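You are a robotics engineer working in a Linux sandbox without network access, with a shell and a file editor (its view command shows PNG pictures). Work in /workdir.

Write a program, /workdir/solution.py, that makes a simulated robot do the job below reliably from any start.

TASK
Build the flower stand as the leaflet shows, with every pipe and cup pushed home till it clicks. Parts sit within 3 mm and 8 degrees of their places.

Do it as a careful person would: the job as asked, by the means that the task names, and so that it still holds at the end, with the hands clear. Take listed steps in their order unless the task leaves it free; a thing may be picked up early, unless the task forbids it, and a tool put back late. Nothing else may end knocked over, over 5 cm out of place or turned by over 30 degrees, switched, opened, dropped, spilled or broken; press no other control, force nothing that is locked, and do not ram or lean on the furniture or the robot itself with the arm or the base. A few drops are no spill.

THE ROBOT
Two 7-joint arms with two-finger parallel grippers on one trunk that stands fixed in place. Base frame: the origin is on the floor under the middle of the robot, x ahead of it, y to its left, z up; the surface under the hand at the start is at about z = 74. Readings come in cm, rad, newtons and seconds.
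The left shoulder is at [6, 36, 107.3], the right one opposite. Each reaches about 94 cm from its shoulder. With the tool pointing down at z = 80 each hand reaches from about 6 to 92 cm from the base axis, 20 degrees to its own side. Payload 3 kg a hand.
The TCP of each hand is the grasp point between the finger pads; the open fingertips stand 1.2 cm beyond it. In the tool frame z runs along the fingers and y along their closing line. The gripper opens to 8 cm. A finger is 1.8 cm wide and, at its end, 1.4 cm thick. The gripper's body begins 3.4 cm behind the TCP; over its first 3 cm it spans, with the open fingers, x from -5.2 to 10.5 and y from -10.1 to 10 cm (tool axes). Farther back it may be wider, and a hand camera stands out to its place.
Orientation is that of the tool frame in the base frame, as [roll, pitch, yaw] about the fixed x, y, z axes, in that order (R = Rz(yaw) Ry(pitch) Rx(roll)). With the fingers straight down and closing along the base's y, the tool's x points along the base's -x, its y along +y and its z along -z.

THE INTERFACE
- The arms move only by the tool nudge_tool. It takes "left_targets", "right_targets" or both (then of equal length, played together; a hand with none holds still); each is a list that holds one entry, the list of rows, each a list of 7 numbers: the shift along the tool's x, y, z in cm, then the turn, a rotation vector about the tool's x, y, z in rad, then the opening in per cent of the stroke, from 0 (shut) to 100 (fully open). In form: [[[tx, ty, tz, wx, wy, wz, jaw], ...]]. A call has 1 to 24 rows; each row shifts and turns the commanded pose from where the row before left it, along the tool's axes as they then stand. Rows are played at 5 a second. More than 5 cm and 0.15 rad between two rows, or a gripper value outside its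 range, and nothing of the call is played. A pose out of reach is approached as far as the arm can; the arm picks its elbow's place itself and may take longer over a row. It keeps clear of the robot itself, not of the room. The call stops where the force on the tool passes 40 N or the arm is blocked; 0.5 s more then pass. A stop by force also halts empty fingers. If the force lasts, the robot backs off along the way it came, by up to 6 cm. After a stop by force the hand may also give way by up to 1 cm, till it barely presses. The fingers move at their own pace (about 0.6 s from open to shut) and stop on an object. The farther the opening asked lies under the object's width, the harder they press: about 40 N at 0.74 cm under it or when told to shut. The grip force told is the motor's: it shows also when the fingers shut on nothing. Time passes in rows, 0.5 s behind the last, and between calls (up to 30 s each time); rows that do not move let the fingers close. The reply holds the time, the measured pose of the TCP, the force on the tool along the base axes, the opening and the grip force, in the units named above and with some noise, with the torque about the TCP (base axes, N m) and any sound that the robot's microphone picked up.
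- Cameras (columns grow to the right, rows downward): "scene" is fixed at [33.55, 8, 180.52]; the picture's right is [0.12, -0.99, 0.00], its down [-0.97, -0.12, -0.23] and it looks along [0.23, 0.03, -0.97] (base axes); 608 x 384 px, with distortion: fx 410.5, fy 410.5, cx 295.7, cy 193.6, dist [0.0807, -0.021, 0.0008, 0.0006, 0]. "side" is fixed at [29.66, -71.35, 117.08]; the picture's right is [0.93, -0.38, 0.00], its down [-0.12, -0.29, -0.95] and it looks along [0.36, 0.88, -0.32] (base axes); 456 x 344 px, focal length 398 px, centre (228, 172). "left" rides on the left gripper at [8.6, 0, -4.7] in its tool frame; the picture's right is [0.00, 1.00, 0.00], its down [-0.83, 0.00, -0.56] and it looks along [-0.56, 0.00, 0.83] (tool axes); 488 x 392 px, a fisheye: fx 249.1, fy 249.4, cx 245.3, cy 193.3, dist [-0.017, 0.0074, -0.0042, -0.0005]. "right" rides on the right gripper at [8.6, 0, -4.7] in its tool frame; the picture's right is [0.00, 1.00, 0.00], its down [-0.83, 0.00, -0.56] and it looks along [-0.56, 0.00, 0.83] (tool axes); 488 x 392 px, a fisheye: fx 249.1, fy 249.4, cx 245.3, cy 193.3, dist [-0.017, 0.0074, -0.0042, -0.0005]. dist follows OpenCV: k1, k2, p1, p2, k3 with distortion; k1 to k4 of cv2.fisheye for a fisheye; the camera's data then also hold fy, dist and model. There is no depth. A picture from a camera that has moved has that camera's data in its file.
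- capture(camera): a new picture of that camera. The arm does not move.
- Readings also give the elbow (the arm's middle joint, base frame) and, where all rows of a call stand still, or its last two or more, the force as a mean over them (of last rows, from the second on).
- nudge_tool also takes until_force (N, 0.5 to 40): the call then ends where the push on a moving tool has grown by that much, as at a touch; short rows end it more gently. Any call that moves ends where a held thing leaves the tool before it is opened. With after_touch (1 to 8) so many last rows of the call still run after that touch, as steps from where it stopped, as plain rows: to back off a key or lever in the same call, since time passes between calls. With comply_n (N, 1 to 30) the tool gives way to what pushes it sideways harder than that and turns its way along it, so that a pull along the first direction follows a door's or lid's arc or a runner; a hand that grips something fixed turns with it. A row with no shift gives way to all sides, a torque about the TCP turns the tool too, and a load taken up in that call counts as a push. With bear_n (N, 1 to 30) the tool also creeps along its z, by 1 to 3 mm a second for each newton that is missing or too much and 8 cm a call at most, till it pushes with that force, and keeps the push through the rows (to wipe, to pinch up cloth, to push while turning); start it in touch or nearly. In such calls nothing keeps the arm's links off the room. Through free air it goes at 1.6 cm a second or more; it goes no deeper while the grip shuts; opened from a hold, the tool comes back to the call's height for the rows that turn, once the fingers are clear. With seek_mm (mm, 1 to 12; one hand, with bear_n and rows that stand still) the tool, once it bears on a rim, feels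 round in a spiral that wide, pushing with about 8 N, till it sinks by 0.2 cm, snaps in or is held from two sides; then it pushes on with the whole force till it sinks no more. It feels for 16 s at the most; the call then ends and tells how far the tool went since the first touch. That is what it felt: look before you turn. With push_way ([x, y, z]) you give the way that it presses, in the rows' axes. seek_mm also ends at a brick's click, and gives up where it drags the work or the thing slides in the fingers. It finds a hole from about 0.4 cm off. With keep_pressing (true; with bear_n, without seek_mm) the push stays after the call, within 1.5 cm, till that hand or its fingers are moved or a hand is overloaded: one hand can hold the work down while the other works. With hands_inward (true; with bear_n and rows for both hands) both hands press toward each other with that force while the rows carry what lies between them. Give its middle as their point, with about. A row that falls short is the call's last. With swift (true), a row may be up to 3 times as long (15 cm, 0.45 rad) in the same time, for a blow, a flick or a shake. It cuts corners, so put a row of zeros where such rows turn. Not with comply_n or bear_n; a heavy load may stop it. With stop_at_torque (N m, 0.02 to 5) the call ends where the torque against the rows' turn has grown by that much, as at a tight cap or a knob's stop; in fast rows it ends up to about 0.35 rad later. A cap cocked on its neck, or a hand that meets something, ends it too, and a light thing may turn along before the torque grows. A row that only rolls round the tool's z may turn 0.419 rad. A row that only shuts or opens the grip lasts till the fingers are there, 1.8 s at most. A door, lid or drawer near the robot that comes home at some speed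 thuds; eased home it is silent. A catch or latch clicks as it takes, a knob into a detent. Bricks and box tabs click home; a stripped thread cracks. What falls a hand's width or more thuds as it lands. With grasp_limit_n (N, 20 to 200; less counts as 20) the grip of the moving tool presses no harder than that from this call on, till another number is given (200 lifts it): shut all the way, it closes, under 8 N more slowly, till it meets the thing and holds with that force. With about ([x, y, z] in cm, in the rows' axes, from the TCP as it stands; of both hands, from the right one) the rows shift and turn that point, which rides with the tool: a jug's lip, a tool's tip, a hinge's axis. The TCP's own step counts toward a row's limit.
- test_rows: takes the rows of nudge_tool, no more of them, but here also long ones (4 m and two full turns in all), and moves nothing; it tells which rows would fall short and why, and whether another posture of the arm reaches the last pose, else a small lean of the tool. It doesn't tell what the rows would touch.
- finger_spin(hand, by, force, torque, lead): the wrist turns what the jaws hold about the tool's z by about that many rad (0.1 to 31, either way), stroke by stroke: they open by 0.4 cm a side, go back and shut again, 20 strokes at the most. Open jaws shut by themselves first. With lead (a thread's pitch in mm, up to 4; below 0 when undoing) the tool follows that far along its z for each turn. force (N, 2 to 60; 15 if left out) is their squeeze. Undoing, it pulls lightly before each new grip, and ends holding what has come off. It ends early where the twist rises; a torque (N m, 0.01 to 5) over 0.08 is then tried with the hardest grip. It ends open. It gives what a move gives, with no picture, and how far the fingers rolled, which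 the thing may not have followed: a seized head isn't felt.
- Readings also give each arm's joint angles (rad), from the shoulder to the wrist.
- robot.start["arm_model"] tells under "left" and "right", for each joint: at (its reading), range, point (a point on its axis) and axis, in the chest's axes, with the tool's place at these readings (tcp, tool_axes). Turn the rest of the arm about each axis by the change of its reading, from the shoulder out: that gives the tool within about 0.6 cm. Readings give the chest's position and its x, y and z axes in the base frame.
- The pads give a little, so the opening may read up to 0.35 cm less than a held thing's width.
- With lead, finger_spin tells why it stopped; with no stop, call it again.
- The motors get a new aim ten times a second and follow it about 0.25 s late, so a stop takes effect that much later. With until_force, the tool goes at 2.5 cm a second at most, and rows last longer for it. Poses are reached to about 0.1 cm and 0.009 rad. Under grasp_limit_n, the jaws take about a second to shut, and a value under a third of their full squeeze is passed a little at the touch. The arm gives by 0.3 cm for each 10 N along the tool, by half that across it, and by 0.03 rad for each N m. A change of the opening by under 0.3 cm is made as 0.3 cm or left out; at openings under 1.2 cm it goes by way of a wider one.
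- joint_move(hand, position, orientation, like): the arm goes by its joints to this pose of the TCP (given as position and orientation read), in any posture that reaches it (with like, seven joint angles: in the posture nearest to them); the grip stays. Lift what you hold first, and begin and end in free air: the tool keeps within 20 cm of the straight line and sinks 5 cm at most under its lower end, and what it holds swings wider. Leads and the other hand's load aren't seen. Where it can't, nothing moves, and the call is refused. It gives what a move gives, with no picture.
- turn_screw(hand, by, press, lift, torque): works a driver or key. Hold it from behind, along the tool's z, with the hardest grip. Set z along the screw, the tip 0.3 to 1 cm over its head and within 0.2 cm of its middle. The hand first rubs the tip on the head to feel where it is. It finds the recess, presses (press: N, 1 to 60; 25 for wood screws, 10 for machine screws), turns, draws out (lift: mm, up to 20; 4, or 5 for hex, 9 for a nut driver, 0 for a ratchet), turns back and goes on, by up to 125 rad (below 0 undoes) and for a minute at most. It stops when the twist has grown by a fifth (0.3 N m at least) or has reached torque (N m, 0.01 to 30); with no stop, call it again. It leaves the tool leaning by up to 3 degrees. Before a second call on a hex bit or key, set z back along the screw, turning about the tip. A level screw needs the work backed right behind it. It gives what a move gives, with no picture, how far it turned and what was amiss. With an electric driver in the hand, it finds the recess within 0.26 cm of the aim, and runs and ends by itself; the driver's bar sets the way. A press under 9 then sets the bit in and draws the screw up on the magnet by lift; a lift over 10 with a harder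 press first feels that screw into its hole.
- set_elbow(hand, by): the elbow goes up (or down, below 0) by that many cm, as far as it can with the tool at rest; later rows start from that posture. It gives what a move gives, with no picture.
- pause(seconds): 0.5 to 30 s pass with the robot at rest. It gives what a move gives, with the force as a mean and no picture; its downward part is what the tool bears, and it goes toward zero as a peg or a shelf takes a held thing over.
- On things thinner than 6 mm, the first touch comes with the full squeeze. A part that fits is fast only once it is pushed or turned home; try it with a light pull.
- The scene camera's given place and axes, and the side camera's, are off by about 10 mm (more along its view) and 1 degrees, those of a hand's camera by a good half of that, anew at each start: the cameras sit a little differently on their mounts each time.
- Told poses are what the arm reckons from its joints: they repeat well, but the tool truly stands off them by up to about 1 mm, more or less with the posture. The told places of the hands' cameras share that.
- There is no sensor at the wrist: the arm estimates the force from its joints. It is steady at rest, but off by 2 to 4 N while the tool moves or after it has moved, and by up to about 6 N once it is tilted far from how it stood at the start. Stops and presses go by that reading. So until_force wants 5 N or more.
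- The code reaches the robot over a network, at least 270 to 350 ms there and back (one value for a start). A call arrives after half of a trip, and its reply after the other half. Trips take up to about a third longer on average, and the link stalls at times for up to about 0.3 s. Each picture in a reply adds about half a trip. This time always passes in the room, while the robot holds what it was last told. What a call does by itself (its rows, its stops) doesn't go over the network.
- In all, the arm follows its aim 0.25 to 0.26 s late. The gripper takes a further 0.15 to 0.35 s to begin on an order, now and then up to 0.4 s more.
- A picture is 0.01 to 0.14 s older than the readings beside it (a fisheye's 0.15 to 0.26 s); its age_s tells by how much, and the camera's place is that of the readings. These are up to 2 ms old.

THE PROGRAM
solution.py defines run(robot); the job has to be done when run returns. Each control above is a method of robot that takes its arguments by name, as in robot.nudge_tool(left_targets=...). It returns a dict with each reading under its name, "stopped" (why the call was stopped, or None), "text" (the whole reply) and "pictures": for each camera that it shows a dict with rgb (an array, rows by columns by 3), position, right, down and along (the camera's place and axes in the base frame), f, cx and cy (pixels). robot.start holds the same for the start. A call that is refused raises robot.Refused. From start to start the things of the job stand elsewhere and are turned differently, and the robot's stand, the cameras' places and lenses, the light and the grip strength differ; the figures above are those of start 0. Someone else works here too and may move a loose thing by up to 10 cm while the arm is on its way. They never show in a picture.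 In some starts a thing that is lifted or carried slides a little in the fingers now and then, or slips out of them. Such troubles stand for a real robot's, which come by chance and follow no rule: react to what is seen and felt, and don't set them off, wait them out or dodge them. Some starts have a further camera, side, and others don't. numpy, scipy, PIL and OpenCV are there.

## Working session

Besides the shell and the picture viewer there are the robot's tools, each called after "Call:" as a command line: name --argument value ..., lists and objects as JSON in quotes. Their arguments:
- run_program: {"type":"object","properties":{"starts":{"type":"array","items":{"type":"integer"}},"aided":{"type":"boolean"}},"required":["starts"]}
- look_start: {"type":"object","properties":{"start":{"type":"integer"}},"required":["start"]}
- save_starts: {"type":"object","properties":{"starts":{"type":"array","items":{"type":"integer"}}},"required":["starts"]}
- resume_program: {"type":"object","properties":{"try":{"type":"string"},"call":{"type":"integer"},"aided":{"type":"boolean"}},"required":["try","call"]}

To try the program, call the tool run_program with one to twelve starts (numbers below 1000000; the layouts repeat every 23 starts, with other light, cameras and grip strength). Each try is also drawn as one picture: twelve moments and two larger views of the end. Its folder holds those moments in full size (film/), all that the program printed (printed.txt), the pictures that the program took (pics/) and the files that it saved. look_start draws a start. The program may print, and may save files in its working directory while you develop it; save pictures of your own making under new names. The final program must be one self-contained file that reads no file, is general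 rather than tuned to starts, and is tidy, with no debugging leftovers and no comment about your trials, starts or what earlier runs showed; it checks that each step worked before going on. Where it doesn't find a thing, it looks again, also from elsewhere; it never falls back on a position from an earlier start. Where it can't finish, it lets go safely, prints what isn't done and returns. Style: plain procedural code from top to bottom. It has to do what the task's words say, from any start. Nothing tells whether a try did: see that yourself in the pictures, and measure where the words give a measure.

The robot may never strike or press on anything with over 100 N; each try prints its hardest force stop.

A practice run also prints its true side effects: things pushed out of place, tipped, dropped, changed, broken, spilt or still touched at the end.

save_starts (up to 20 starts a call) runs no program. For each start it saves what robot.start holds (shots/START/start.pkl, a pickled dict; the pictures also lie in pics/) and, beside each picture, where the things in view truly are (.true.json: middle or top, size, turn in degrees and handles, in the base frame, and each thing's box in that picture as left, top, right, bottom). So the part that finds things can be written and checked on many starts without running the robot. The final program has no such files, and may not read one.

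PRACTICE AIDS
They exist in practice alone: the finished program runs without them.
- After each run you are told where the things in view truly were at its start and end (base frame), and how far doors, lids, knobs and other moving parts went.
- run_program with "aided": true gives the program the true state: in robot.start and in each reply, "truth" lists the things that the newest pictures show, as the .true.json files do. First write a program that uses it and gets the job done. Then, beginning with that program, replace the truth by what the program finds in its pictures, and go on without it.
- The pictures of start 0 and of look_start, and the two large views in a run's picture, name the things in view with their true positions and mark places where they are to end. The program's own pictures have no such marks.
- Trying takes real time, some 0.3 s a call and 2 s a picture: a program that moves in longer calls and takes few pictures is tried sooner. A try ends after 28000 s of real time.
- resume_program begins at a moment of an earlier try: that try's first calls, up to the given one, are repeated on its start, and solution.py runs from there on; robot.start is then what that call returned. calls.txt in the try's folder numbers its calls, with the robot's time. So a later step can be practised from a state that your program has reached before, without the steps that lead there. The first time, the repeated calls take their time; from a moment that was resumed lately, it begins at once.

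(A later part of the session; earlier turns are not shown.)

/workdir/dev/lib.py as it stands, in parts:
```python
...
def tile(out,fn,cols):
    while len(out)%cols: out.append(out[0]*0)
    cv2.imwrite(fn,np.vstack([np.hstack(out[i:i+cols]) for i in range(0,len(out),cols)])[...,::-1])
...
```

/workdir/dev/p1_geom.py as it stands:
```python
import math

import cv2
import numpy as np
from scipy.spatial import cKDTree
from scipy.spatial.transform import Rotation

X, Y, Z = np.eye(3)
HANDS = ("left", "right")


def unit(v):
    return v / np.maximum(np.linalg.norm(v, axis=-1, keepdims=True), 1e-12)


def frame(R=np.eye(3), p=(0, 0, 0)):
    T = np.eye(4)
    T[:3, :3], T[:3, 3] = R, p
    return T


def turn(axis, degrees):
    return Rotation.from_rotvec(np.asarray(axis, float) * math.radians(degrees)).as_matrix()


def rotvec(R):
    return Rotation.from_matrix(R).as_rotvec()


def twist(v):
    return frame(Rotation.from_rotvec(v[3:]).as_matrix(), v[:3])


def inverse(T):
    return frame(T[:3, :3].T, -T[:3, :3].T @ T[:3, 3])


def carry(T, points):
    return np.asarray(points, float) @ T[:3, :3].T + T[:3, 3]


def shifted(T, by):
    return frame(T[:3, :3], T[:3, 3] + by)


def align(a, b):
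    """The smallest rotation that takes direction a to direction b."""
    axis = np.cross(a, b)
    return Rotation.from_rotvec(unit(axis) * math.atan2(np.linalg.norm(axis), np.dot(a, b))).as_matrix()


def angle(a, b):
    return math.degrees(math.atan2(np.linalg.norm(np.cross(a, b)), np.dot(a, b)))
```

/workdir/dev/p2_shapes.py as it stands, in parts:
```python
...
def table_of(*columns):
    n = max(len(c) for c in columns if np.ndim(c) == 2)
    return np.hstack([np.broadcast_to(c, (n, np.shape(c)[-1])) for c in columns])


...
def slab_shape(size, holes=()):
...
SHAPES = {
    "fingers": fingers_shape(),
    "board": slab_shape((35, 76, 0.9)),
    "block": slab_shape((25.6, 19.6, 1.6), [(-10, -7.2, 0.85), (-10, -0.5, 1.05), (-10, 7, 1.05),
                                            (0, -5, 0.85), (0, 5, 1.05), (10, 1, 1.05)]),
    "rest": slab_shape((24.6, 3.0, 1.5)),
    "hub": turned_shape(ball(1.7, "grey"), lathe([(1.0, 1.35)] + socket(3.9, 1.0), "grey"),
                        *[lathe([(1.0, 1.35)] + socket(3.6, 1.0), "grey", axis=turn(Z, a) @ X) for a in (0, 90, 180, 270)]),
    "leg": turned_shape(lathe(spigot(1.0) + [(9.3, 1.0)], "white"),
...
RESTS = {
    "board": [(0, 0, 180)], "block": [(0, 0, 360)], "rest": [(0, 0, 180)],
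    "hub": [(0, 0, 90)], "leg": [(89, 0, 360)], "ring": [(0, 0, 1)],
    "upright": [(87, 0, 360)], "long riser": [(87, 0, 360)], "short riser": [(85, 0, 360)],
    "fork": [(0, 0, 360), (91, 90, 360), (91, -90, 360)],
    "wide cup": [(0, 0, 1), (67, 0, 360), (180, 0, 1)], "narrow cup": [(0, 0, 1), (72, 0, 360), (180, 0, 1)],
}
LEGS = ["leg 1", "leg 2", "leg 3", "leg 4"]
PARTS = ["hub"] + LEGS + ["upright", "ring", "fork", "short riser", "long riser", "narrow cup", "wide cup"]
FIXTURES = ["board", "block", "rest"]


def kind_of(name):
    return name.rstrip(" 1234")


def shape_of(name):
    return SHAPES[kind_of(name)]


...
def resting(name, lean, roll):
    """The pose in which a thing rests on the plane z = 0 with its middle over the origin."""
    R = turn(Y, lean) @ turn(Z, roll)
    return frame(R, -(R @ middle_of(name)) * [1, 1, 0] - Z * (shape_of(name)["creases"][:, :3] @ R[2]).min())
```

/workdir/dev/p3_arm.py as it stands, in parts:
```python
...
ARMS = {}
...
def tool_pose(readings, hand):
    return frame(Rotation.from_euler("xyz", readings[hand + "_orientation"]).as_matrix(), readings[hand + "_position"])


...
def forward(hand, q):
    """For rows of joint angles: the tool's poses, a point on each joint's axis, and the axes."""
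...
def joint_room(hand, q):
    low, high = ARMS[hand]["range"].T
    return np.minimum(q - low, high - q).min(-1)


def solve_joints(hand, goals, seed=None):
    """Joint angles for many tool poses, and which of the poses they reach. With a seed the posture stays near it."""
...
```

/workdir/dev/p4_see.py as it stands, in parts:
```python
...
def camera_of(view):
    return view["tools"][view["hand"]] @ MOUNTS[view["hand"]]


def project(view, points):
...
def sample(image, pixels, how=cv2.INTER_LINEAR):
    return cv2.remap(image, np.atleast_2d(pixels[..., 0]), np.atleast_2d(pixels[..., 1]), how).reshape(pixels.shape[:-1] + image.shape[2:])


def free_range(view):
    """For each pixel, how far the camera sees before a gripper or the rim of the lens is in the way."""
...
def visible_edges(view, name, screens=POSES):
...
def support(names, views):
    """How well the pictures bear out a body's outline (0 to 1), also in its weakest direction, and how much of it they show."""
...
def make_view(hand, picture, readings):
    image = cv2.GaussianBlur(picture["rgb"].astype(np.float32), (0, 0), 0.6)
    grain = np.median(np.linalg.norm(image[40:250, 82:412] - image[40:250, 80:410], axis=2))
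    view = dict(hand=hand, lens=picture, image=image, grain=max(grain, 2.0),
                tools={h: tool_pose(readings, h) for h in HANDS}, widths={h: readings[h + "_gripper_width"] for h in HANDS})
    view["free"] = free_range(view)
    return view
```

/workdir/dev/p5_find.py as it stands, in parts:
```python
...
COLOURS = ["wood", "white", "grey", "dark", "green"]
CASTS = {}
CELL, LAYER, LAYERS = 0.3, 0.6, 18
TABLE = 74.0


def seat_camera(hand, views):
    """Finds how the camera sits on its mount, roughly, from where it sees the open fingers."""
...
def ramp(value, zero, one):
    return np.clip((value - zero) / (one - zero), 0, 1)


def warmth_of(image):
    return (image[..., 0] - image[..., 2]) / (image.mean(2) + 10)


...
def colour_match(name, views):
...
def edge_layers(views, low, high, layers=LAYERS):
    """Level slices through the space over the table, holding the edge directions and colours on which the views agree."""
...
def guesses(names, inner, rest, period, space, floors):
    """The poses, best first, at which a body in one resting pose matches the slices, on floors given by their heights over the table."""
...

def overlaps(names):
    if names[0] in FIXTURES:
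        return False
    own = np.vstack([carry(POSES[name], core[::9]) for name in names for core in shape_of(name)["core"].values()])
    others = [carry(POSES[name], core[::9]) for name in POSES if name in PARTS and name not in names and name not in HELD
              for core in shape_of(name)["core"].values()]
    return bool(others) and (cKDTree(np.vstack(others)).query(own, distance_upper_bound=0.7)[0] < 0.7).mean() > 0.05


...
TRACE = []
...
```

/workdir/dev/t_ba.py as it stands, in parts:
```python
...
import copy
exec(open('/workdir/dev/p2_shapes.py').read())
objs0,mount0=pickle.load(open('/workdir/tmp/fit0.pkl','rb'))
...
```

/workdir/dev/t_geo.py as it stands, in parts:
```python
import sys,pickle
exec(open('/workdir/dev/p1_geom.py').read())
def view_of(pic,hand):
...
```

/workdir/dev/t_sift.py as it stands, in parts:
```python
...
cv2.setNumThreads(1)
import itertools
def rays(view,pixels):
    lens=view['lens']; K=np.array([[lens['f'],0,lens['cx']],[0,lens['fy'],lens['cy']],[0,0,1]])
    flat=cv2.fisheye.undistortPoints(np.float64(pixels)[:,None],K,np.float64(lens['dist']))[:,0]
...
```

```bash
cd /workdir/dev; python3 - <<'E'
s=open('p2_shapes.py').read()
s=s.replace('''    "rest": slab_shape((24.6, 3.0, 1.5)),
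''','''    "rest": slab_shape((24.6, 3.0, 1.5)),
    "leaflet": slab_shape((35, 47, 1.0)),
''')
s=s.replace('''    "board": [(0, 0, 180)], "block": [(0, 0, 360)], "rest": [(0, 0, 180)],
    "hub"''','''    "board": [(0, 0, 180)], "block": [(0, 0, 360)],
    "hub"''')
a=s.index('LEGS = ['); b=s.index('def kind_of')
s=s[:a]+'''LEGS = ["leg 1", "leg 2", "leg 3", "leg 4"]
PARTS = ["hub"] + LEGS + ["upright", "ring", "fork", "long riser", "short riser", "wide cup", "narrow cup"]
FIXTURES = ["board", "block", "rest", "leaflet"]


'''+s[b:]
open('p2_shapes.py','w').write(s)

s=open('p5_find.py').read()
s=s.replace('''CASTS = {}
CELL, LAYER, LAYERS = 0.3, 0.6, 18
TABLE = 74.0
''','''CASTS = {}
CELL, LAYER, LAYERS = 0.3, 0.6, 18
TABLE = 74.0
BARE = {}
''')
a=s.index('def overlaps(')
s=s[:a]+'''def slab_gap(points, slabs=FIXTURES, holes=False):
    """How far points are from the table and the slabs on it; below zero inside them."""
    gap = points[..., 2] - TABLE
    for name in slabs:
        if name in POSES:
            local = carry(inverse(POSES[name]), points)
            out = np.concatenate([np.abs(local[..., :2]), local[..., 2:]], -1) - SHAPES[name]["half"]
            distance = np.linalg.norm(np.maximum(out, 0), axis=-1) + np.minimum(out.max(-1), 0)
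            for x, y, r in SHAPES[name]["holes"] if holes else []:
                distance[np.linalg.norm(local[..., :2] - [x, y], axis=-1) < r + 0.5] = np.inf
            gap = np.minimum(gap, distance)
    return gap


def skin_of(names):
    return np.vstack([carry(POSES[name], shape_of(name)["skin"]) for name in names])


def floor_gap(names):
    return slab_gap(skin_of(names), [name for name in FIXTURES if name not in names + ["rest"]], True).min()


def overlaps(names):
    own, others = ([carry(POSES[name], core[::9]) for name in group for core in shape_of(name)["core"].values()]
                   for group in (names, [name for name in PARTS if name in POSES and name not in names]))
    return bool(others) and (cKDTree(np.vstack(others)).query(np.vstack(own), distance_upper_bound=0.7)[0] < 0.7).mean() > 0.05


def worth_of(names, views):
    """How believable it is that a body lies at its pose: by its outline, its colour, and by resting in plain sight."""
    share, length = support(names, views)
    whole = sum(len(visible_edges(view, name, names)[0]) for view in views for name in names)
    gap = floor_gap(names)
    return (share * (0.5 + 0.5 * colour_match(names[0], views)) * ramp(length / (whole + 1), 0.1, 0.6) * ramp(length, 20, 100)
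            * ramp(gap, -1.0, -0.4) * (0.7 + 0.3 * ramp(gap, 0.9, 0.3)) * (not overlaps(names)))


def best_views(names, views, count=5):
    """The views that show a body most, and from nearest."""
    marks = skin_of(names)[::40]
    sizes = np.array([(sample(view["free"], project(view, marks), cv2.INTER_NEAREST) > 100).mean()
                      / np.linalg.norm(marks.mean(0) - camera_of(view)[:3, 3]) for view in views])
    return [views[i] for i in np.argsort(-sizes)[:count] if sizes[i] > 0]


def locate(names, views, space, floors=(0.2, 0.9, 2.5), tries=10):
    """Searches the slices for a rigid body and leaves it at its most believable pose. Tells how believable that is."""
    inner = np.array([inverse(POSES[names[0]]) @ POSES[name] for name in names] if len(names) > 1 else [np.eye(4)])
    single, rests, best, best_worth = names[0] in PARTS and len(names) == 1, RESTS[kind_of(names[0])], np.eye(4), 0
    spread = [1, 1, 0.4, 8, 8, 15] if single else [1, 1, 0.2, 0.2, 0.2, 5]
    for lean, roll, period in rests:
        tried, period = [], period if len(names) == 1 else 360
        for _, pose in guesses(names, inner, resting(names[0], lean, roll), period, space, floors)[:150]:
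            POSES.update(zip(names, pose @ inner))
            marks = skin_of(names)[::40]
            if any(np.abs(marks - other).max() < 0.9 for other in tried) or abs(floor_gap(names)) > 1.1 or overlaps(names):
                continue
            tried.append(marks)
            near = best_views(names, views)
            fit([(names, spread)], near, [5, 4, 3, 3, 2, 2, 2, 2] if single else [8, 6, 5, 4, 3, 2])
            worth = worth_of(names, near)
            TRACE.append((names[0], worth, 0, 0, POSES[names[0]]))  # DEV
            if worth > best_worth:
                best, best_worth = POSES[names[0]], worth
            if len(tried) > tries / len(rests):
                break
    POSES.update(zip(names, best @ inner))
    return best_worth


def calibrate(views, names, reaches):
    """Fits the cameras' mounts together with the open fingers and the things named."""
    fingers = {"fingers %d" % (i + 1): hand for i, hand in enumerate(HANDS)}
    HELD.update(fingers)
    POSES.update({name: np.eye(4) for name in fingers})
    fit([([name], [1e-4] * 6) for name in fingers]
        + [([name], [1, 1, 1, 0.1, 0.1, 3] if name in FIXTURES else [1, 1, 1, 8, 8, 8]) for name in names], views, reaches, True)
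    for name in fingers:
        del HELD[name], POSES[name]
    for view in views:
        view["free"] = free_range(view)


def find_board(views):
    for hand in HANDS:
        seat_camera(hand, views)
    calibrate(views, [], [4, 3, 2, 2])
    for hand in HANDS:
        CASTS[hand] = min(np.percentile(warmth_of(v["image"])[v["free"] > 100], 25) for v in views if v["hand"] == hand)
    found = locate(["board"], views, edge_layers(views, (20, -75), (115, 75), 3), [0.0], 3) > 0.03
    if POSES["board"][0, 0] < 0:
        POSES["board"] = POSES["board"] @ frame(turn(Z, 180))
    return found


def stereo_points(views):
    """Points in the room at which features of two views meet."""
    features, points = [], [np.zeros((0, 3))]
    for view in views:
        lens = view["lens"]
        spots, looks = cv2.SIFT_create(contrastThreshold=0.02).detectAndCompute(lens["rgb"], np.uint8(view["free"] > 100))
        if len(spots) > 10:
            K = np.array([[lens["f"], 0, lens["cx"]], [0, lens["fy"], lens["cy"]], [0, 0, 1]])
            flat = cv2.fisheye.undistortPoints(np.float64([[spot.pt] for spot in spots]), K, np.float64(lens["dist"]))[:, 0]
            features.append((camera_of(view)[:3, 3], unit(table_of(flat, [1])) @ camera_of(view)[:3, :3].T, looks))
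    for (a, rays_a, looks_a), (b, rays_b, looks_b) in itertools.combinations(features, 2):
        pairs = [(m.queryIdx, m.trainIdx) for m, rival in cv2.BFMatcher().knnMatch(looks_a, looks_b, 2) if m.distance < 0.75 * rival.distance]
        if pairs and 8 < math.dist(a, b) < 45:
            u, w = rays_a[np.array(pairs)[:, 0]], rays_b[np.array(pairs)[:, 1]]
            across, sine = unit(np.cross(u, w)), np.linalg.norm(np.cross(u, w), axis=1) + 1e-9
            depth = (np.cross(b - a, w) * across).sum(1) / sine
            points.append((a + depth[:, None] * u)[(np.abs(across @ (b - a)) < 0.3) & (depth > 10) & (depth < 80) & (sine > 0.14)])
    return np.vstack(points)


def find_leaflet(views):
    """Finds the leaflet as the steep plane that holds most features, so that the arms can keep off it."""
    points = stereo_points(views)
    points, sheet = points[slab_gap(points) > 2.5], []
    for a, b, c in RANDOM.choice(points, (500, 3)) if len(points) else []:
        normal = unit(np.cross(b - a, c - a))
        inliers = points[np.abs((points - a) @ normal) < 0.5]
        if 0.2 < abs(normal[2]) < 0.85 and len(inliers) > len(sheet):
            sheet = inliers
    if len(sheet) > 30:
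        middle = sheet.mean(0)
        normal = np.linalg.svd(sheet - middle, full_matrices=False)[2][2]
        normal *= np.sign(normal[2])
        side = unit(np.cross(normal, Z))
        up = np.cross(side, normal)
        middle += side * np.percentile((sheet - middle) @ side, [1.5, 98.5]).mean() + up * (17 - (middle[2] - TABLE) / up[2])
        POSES["leaflet"] = frame(np.column_stack([up, side, normal]), middle - 0.4 * normal)


def find_bare_table(views):
    """Maps, for the table beside the board, how far each spot is from any edge, mark or thing."""
    low = POSES["board"][:2, 3] - [35, 75]
    grid = np.dstack([np.moveaxis(np.indices((140, 300)), 0, -1) * 0.5 + low, np.full((140, 300), TABLE)])
    rough, seen = np.zeros((2, *grid.shape[:2]))
    for view in views:
        pixels = project(view, grid)
        weight = (sample(view["free"], pixels, cv2.INTER_NEAREST) > 100) * ramp(unit(camera_of(view)[:3, 3] - grid)[..., 2], 0.5, 0.8)
        flat = np.log(sample(cv2.GaussianBlur(view["image"], (0, 0), 0.8), pixels) + 25)
        rough += weight * np.linalg.norm(np.dstack([cv2.Sobel(flat, -1, 1, 0), cv2.Sobel(flat, -1, 0, 1)]), axis=2) / 8
        seen += weight
    beside = slab_gap(grid + 0.01 * Z - Z * TABLE + Z * POSES["board"][2, 3], ["board"]) > 0
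    smooth = np.uint8((rough < 0.035 * seen) & (seen > 0.7) & beside)
    labels = cv2.connectedComponents(smooth, connectivity=4)[1]
    touching = np.unique(labels[(cv2.dilate(np.uint8(~beside), np.ones((11, 11))) > 0) & (smooth > 0)])
    BARE.update(low=low, room=0.5 * cv2.distanceTransform(np.uint8(np.isin(labels, touching)), cv2.DIST_L2, 5))


def find_rest(views):
    """The notched rest is mostly hidden; it lies across under the legs."""
    under = np.median([carry(POSES[leg], 2.5 * Z) for leg in LEGS if leg in POSES], 0)
    POSES["rest"] = frame(POSES["board"][:3, :3], [*under[:2], TABLE + 1.65])
    fit([(["rest"], [1, 1, 0.1, 0.1, 0.1, 2])], views, [6, 5, 4, 3, 2])
'''
open('p5_find.py','w').write(s)
s=open('p1_geom.py').read()
s=s.replace("import math\n","import itertools\nimport math\n").replace('HANDS = ("left", "right")\n','HANDS = ("left", "right")\nRANDOM = np.random.default_rng(0)\nTRACE = []  # DEV\n')
open('p1_geom.py','w').write(s)
E
cat > p6_plan.py <<'E'


# ---------------------------------------------------------------- planning grips and ways

STATE = {}
BUILT = ["hub"]
SITE = {}
HOVER = 7.0
PAD = 0.35
SWEEP = 13.7

FINGER_BALLS = np.array([(x, y, 1.02, 0.2) for x in (-0.68, 0.68) for y in (0.2, 1.22)]
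                        + [(x, 0.72, z, 0.72) for x in (-0.25, 0.25) for z in (0.5, -0.3)]
                        + [(0, 1.35, -1.3, 1.1), (0, 1.5, -2.4, 1.25)])
PALM_BALLS = np.array([(0, y, -5.3, 2.0) for y in np.linspace(-8.4, 8.4, 9)] + [(0, y, -7.5, 2.8) for y in np.linspace(-7.8, 7.8, 6)]
                      + [(x, y, -4.1, 0.7) for x in (-1.1, 1.1) for y in (-1.2, 0, 1.2)]
                      + [(-4.4, y, z, 0.9) for y in (-0.8, 0.8) for z in (-5.1, -6.3, -7.5)]
                      + [(9.2, 0, -6.4, 1.9), (7.2, 0, -7.1, 0.9), (5.7, 0, -7.7, 0.9), (4.2, 0, -8.3, 0.9)]
                      + [(0, 0, -12, 4.8), (0, 0, -16, 5.0), (0, 0, -21, 6.0), (4.7, 4.7, -13.3, 2.8), (4.7, -4.7, -13.3, 2.8)])

# Round stretches by which a part can be held: origin, axis, and for each place on it (height, radius, cost).
HOLDS = {
    "hub": [((0, 0, 0), Z, [(3.0, 1.35, 0)])],
    "hub side": [((0, 0, 0), -X, [(2.7, 1.35, 0)])],
    "leg": [((0, 0, 0), Z, [(7.1, 1.0, 0), (5.5, 1.0, 0.6)])],
    "upright": [((0, 0, 0), Z, [(8.2, 1.35, 0), (4.8, 1.0, 0.5), (1.5, 1.0, 1.5)])],
    "long riser": [((0, 0, 0), Z, [(8.7, 1.35, 0), (5.2, 1.0, 0.5), (1.5, 1.0, 1.5)])],
    "short riser": [((0, 0, 0), Z, [(5.5, 1.15, 0), (2.2, 0.8, 1.0)])],
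    "ring": [((0, 0, 0), Z, [(1.15, 2.9, 0), (1.45, 2.9, 0.1), (1.7, 2.9, 0.4)])],
    "fork": [((5.5, 0, 0), Z, [(6.9, 1.35, 0)]), ((-5.5, 0, 0), Z, [(6.9, 1.15, 0.2)])],
    "fork collar": [((0, 0, 0), Z, [(3.2, 1.3, 0), (3.6, 1.3, 0.3)])],
    "wide cup": [((0, 0, 0), Z, [(4.5, 2.6, 0), (1.0, 1.0, 2.0)])],
    "narrow cup": [((0, 0, 0), Z, [(4.5, 2.0, 0), (1.0, 0.8, 2.0)])],
}


def tool(hand):
    return tool_pose(STATE, hand)


def joints(hand):
    return np.array(STATE[hand + "_joint angles"])


def other(hand):
    return HANDS[hand == "left"]


def load_of(hand):
    return [name for name in HELD if HELD[name] == hand]


def placed(name):
    return tool(HELD[name]) @ POSES[name] if name in HELD else POSES[name]


def loose_parts():
    return [name for name in PARTS if name in POSES and name not in BUILT and name not in HELD]


def hand_balls(poses, widths, load=()):
    """Balls (x, y, z, radius) that cover the gripper at each of many poses, and what it carries."""
    fingers = FINGER_BALLS + np.broadcast_to(widths, len(poses))[:, None, None] * [0, 0.5, 0, 0]
    rigid = np.vstack([PALM_BALLS] + [table_of(skin_of([name])[::13], [0.3]) for name in load])
    balls = np.concatenate([fingers, fingers * [1, -1, 1, 1], np.tile(rigid, (len(poses), 1, 1))], 1)
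    balls[..., :3] = balls[..., :3] @ poses[:, :3, :3].transpose(0, 2, 1) + poses[:, None, :3, 3]
    return balls


def arm_balls(hand, q):
    points = forward(hand, q)[1]
    shoulder, elbow, wrist = points[:, 1], points[:, 3], points[:, 4]
    centres = [(shoulder + elbow) / 2] + [elbow + (wrist - elbow) * share for share in np.linspace(0, 1, 6)]
    return np.concatenate([np.stack(centres, 1), np.full((len(q), len(centres), 1), 8.0)], 2)


def obstacles(without=(), arm=None):
    """The surfaces of the parts, and of one of the arms, as a tree of points."""
    points = [np.zeros((1, 3))] + [carry(placed(name), shape_of(name)["skin"]) for name in PARTS if name in POSES and name not in without]
    if arm:
        balls = np.vstack([hand_balls(tool(arm)[None], STATE[arm + "_gripper_width"])[0], arm_balls(arm, joints(arm)[None])[0]])
        points += [balls[:, :3] + balls[:, 3:] * unit(np.array(way)) for way in itertools.product((-1, 0, 1), repeat=3)]
    return cKDTree(np.vstack(points))


def clearance(balls, tree, slabs=FIXTURES):
    centres = balls[..., :3]
    return (np.minimum(tree.query(centres, distance_upper_bound=12)[0], slab_gap(centres, slabs)) - balls[..., 3]).min(-1)


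def pose_costs(hand, poses, widths, tree, offsets=(0 * Z,), least=0.12):
    """How awkward each tool pose is, also when shifted by the offsets; infinite out of reach or too near anything."""
    gap, widths = np.full(len(poses), 9.0), np.broadcast_to(widths, len(poses))
    for offset in offsets:
        live = gap > least
        gap[live] = np.minimum(gap[live], clearance(hand_balls(poses[live], widths[live]) + [*offset, 0], tree))
    costs, q, live = np.full(len(poses), np.inf), np.zeros((len(poses), 7)), np.flatnonzero(gap > least)
    if len(live):
        q[live], reached = solve_joints(hand, poses[live])
        moved = poses[live].copy()
        moved[:, :3, 3] += offsets[-1]
        far, reached_too = solve_joints(hand, moved, q[live])
        room = np.minimum(joint_room(hand, q[live]), joint_room(hand, far))
        bend = np.minimum(q[live, 3], far[:, 3])
        free = reached & reached_too & (room > 0.12) & (bend > 0.6) & (clearance(arm_balls(hand, q[live]), tree) > 1)
        cost = (4 * np.maximum(0.55 - room, 0) + 3 * np.maximum(1.05 - bend, 0) + 0.3 * np.maximum(np.abs(q[live, 4]) - 0.6, 0)
                + 2 * np.maximum(least + 0.35 - gap[live], 0) + 0.2 * np.maximum(least + 2 - gap[live], 0))
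        costs[live[free]] = cost[free]
    return costs, q


def grips_of(hold, pose):
    """The ways to hold a part at this pose from above: tool poses in the part's frame, its width, the opening and a cost for each."""
    rows = []
    for origin, axis, places in HOLDS[hold]:
        up = pose[2, :3] - pose[2, :3] @ axis * axis
        first = unit(up) if np.linalg.norm(up) > 0.5 else np.roll(axis, 1)
        slants = (-90, -50, 40, 45, 50, 90) if hold == "ring" else range(-90, 91, 15)
        for swing, slant in itertools.product(range(0, 360, 15), np.radians(slants)):
            out = turn(axis, swing) @ first
            z, x = -math.sin(slant) * axis - math.cos(slant) * out, math.sin(slant) * out - math.cos(slant) * axis
            y = np.cross(z, x)
            if z @ pose[2, :3] > -0.55 or abs(y @ pose[2, :3]) > 0.35 or hold == "fork" and abs(y[0]) < 0.85:
                continue
            for (height, radius, cost), flip, lift, spare in itertools.product(places, (1, -1), (0, 0.3, 0.6), (0.7, 0.3)):
                G = frame(np.column_stack([flip * x, flip * y, z]), origin + height * axis + lift * out - PAD * z)
                rows.append((G, 2 * radius, 2 * (radius + spare),
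                             cost + lift ** 2 + 1.5 * (0.7 - spare) + 2 * abs(y @ pose[2, :3]) + 0.25 * (flip < 0) + 0.3 * (1 + z @ pose[2, :3])))
    return [np.array(column) for column in zip(*rows)]


def sweep(*corners):
    """Offsets at short steps along a way that begins with no offset."""
    corners = [0 * Z, *corners]
    return [a + (b - a) * t for a, b in zip(corners, corners[1:]) for t in np.linspace(0, 1, 2 + int(math.dist(a, b) / 2))[1:]]


def picks_of(hand, hold, pose, tree):
    """The grips that this hand can take on a part at this pose."""
    grips = grips_of(hold, pose)
    if not grips:
        return None
    poses, widths, openings, costs = grips
    more, q = pose_costs(hand, pose @ poses, openings, tree, [0 * Z] + sweep(HOVER * Z))
    free = np.isfinite(more)
    costs = costs + more + RANDOM.uniform(0, 0.15 * min(STATE["setbacks"], 4), len(costs))
    return dict(grip=poses[free], width=widths[free], opening=openings[free], cost=costs[free], q=q[free]) if free.any() else None


def best_plan(hand, picks, goals, tree, offsets, tries=4):
    """The cheapest pair of a pick and a goal for the part that this hand can bring together, or None."""
    if picks is None:
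        return None
    poses = np.asarray(goals)[None] @ picks["grip"][:, None]
    lean = 1 + poses[..., 2, 2]
    guess = np.where(lean < 0.55, picks["cost"][:, None] + 2 * lean ** 2 + 2 * np.abs(poses[..., 2, 1]), np.inf).ravel()
    order, best = np.argsort(guess)[:np.isfinite(guess).sum()], None
    for batch in [order[i:i + 400] for i in range(0, len(order), 400)][:tries]:
        if best and guess[batch[0]] > best["cost"]:
            break
        which, goal = np.unravel_index(batch, poses.shape[:2])
        more, q = pose_costs(hand, poses[which, goal], picks["opening"][which], tree, [0 * Z] + offsets)
        costs = guess[batch] + more + 0.12 * np.abs(q - picks["q"][which]).max(1)
        i = costs.argmin()
        if costs[i] < (best["cost"] if best else np.inf):
            best = dict({key: picks[key][which[i]] for key in picks}, hand=hand, goal=goals[goal[i]], cost=costs[i])
    return best


def cheapest(plans):
    return min(filter(None, plans), key=lambda plan: plan["cost"], default=None)


def find_way(hand, goal, q_goal, width):
    """Tool poses along a clear way to the goal: up, across with the joints turning evenly, and down. Yields the best first."""
    load, start = load_of(hand), tool(hand)
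    tree, tight = obstacles(load, other(hand)), []

    def gaps(poses, q):
        return np.minimum(clearance(hand_balls(poses, width, load), tree), clearance(arm_balls(hand, q), tree))

    def column(pose, q, height):
        poses, postures = [pose], [q]
        while poses[-1][2, 3] + 1 < height:
            above = shifted(poses[-1], 2 * Z)
            q, reached = solve_joints(hand, above[None], postures[-1])
            if not reached[0]:
                break
            poses.append(above)
            postures.append(q[0])
        return poses, postures

    def across(a, b):
        q = np.linspace(a, b, 3 + int(np.abs(a - b).max() / 0.08))[1:-1]
        return list(forward(hand, q)[0]), list(q)

    ends = gaps(np.array([start, goal]), np.array([joints(hand), q_goal]))
    lowest = min(start[2, 3], goal[2, 3])
    for drawn_in, height in itertools.product((0, 0.5), lowest + np.array([0, 4, 9, 15, 22, 30, 38])):
        rise, fall = column(start, joints(hand), height), column(goal, q_goal, height)
        via = (rise[1][-1] + fall[1][-1]) / 2 - [0, drawn_in, 0, 0, 0, 0, 0]
        legs = [rise, across(rise[1][-1], via), across(via, fall[1][-1]), (fall[0][::-1], fall[1][::-1])]
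        poses, q = (np.array([item for leg in legs for item in leg[i]]) for i in (0, 1))
        wanted = np.minimum.reduce([end - 0.3 + 0.25 * np.linalg.norm(poses[:, :3, 3] - pose[:3, 3], axis=1)
                                    for end, pose in zip(ends, (start, goal))] + [np.full(len(poses), 3.0)])
        gap = gaps(poses, q)
        if (gap > wanted).all():
            yield poses
        elif (gap > np.minimum(wanted, 0.5)).all():
            tight.append(((wanted - gap).max(), poses))
    yield from (poses for _, poses in sorted(tight, key=lambda way: way[0]))
E
cat > p7_move.py <<'E'


# ---------------------------------------------------------------- moving the arms

JAWS = {hand: 8.0 for hand in HANDS}


def require(condition, trouble):
    if not condition:
        raise RuntimeError(trouble)


def take_readings(reply):
    STATE.update(reply)
    STATE["clicks"] += sum("heard" in line and ("snap" in line or "click" in line) for line in reply["text"].splitlines())


def rows_through(hand, poses, step, swing):
    """Rows that lead the tool through the poses at an even pace, none longer than step (cm) or swing (rad)."""
    poses = [tool(hand), *poses]
    moves = [(b[:3, 3] - a[:3, 3], rotvec(a[:3, :3].T @ b[:3, :3])) for a, b in zip(poses, poses[1:])]
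    marks = np.cumsum([0] + [max(np.linalg.norm(shift) / step, np.linalg.norm(spin) / swing, 1e-6) for shift, spin in moves])
    rows, last = [], poses[0]
    for share in np.interp(np.linspace(0, marks[-1], math.ceil(marks[-1]) + 1)[1:], marks, np.arange(len(marks))):
        i = min(int(share), len(moves) - 1)
        pose = shifted(poses[i] @ twist(np.r_[0, 0, 0, moves[i][1] * (share - i)]), moves[i][0] * (share - i))
        change, last = inverse(last) @ pose, pose
        rows.append([*change[:3, 3].tolist(), *rotvec(change[:3, :3]).tolist(), JAWS[hand] / 0.08])
    return rows


def play(robot, hand, rows, until_force=None):
    """Plays rows. Tells whether they ended early at the force asked; any other stop is a trouble."""
    for i in range(0, len(rows), 24):
        options = {"until_force": until_force} if until_force else {}
        take_readings(robot.nudge_tool(**{hand + "_targets": [rows[i:i + 24]]}, **options))
        if STATE["stopped"]:
            require(until_force and "as was asked" in STATE["stopped"], "the %s arm %s" % (hand, STATE["stopped"]))
            return True
    return False


def still(hand):
    return [[0.0] * 6 + [JAWS[hand] / 0.08]]


def move(robot, hand, goal, step=1.5, until_force=None):
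    return play(robot, hand, rows_through(hand, [goal], step, 0.06) + still(hand), until_force)


def set_jaws(robot, hand, opening):
    JAWS[hand] = min(float(opening), 8.0)
    play(robot, hand, still(hand) * 2)


def in_reach(robot, hand, poses):
    coarse = max(1.0, len(rows_through(hand, poses, 6, 0.2)) / 23)
    return "fall short" not in robot.test_rows(**{hand + "_targets": [rows_through(hand, poses, 6 * coarse, 0.2 * coarse)]})["text"]


def arrived(hand, goal):
    change = inverse(tool(hand)) @ goal
    return np.linalg.norm(change[:3, 3]) < 1.5 and np.linalg.norm(rotvec(change[:3, :3])) < 0.08


def travel(robot, hand, goal):
    """Takes the tool to the goal by a way that keeps the arm and its load clear of everything known."""
    q_goal, reached = solve_joints(hand, goal[None])
    require(reached[0], "a pose is out of the %s arm's reach" % hand)
    width = max(STATE[hand + "_gripper_width"], JAWS[hand])
    for poses in itertools.islice(find_way(hand, goal, q_goal[0], width), 5):
        if in_reach(robot, hand, poses[1:]):
            play(robot, hand, rows_through(hand, poses[1:], 3.5, 0.13) + still(hand))
            require(arrived(hand, goal), "the %s arm fell short" % hand)
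            return
    require(False, "the %s arm has no clear way" % hand)


def down(yaw, pitch=0):
    return turn(Z, yaw) @ np.diag([-1.0, 1.0, -1.0]) @ turn(Y, pitch)


def park(robot, hand):
    """Takes an empty hand out of the other's way, to its own side."""
    side = np.sign(ARMS[hand]["points"][0, 1])
    goal = frame(down(20 * side), [42, 56 * side, 104])
    if not load_of(hand) and not arrived(hand, goal):
        travel(robot, hand, goal)


def look(robot, hand):
    return make_view(hand, robot.capture(camera=hand)["pictures"][hand], STATE)


def look_at(robot, hand, target, distance):
    """A view of a spot from about above it, from the nearest pose that is free."""
    out = target - ARMS[hand]["points"][0]
    azimuth, poses, costs = math.degrees(math.atan2(out[1], out[0])), [], []
    for yaw, pitch, back, farther in itertools.product((0, -35, 35), (14, 4, -6, -16), (0, 6, 12, 20), (0, 7, 14)):
        R = down(0.7 * azimuth + yaw, pitch)
        eye = target - back * unit(out * [1, 1, 0]) - (distance + farther) * R @ MOUNTS[hand][:3, 2]
        poses.append(frame(R, eye - R @ MOUNTS[hand][:3, 3]))
        costs.append(abs(yaw) / 70 + (14 - pitch) / 30 + back / 8 + farther / 8)
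    costs = costs + pose_costs(hand, np.array(poses), 8.0, obstacles(arm=other(hand)), least=4)[0]
    require(np.isfinite(costs.min()), "the %s hand finds no place to look from" % hand)
    JAWS[hand] = 8.0
    travel(robot, hand, poses[costs.argmin()])
    return look(robot, hand)
E
```

```text
(no output)
```

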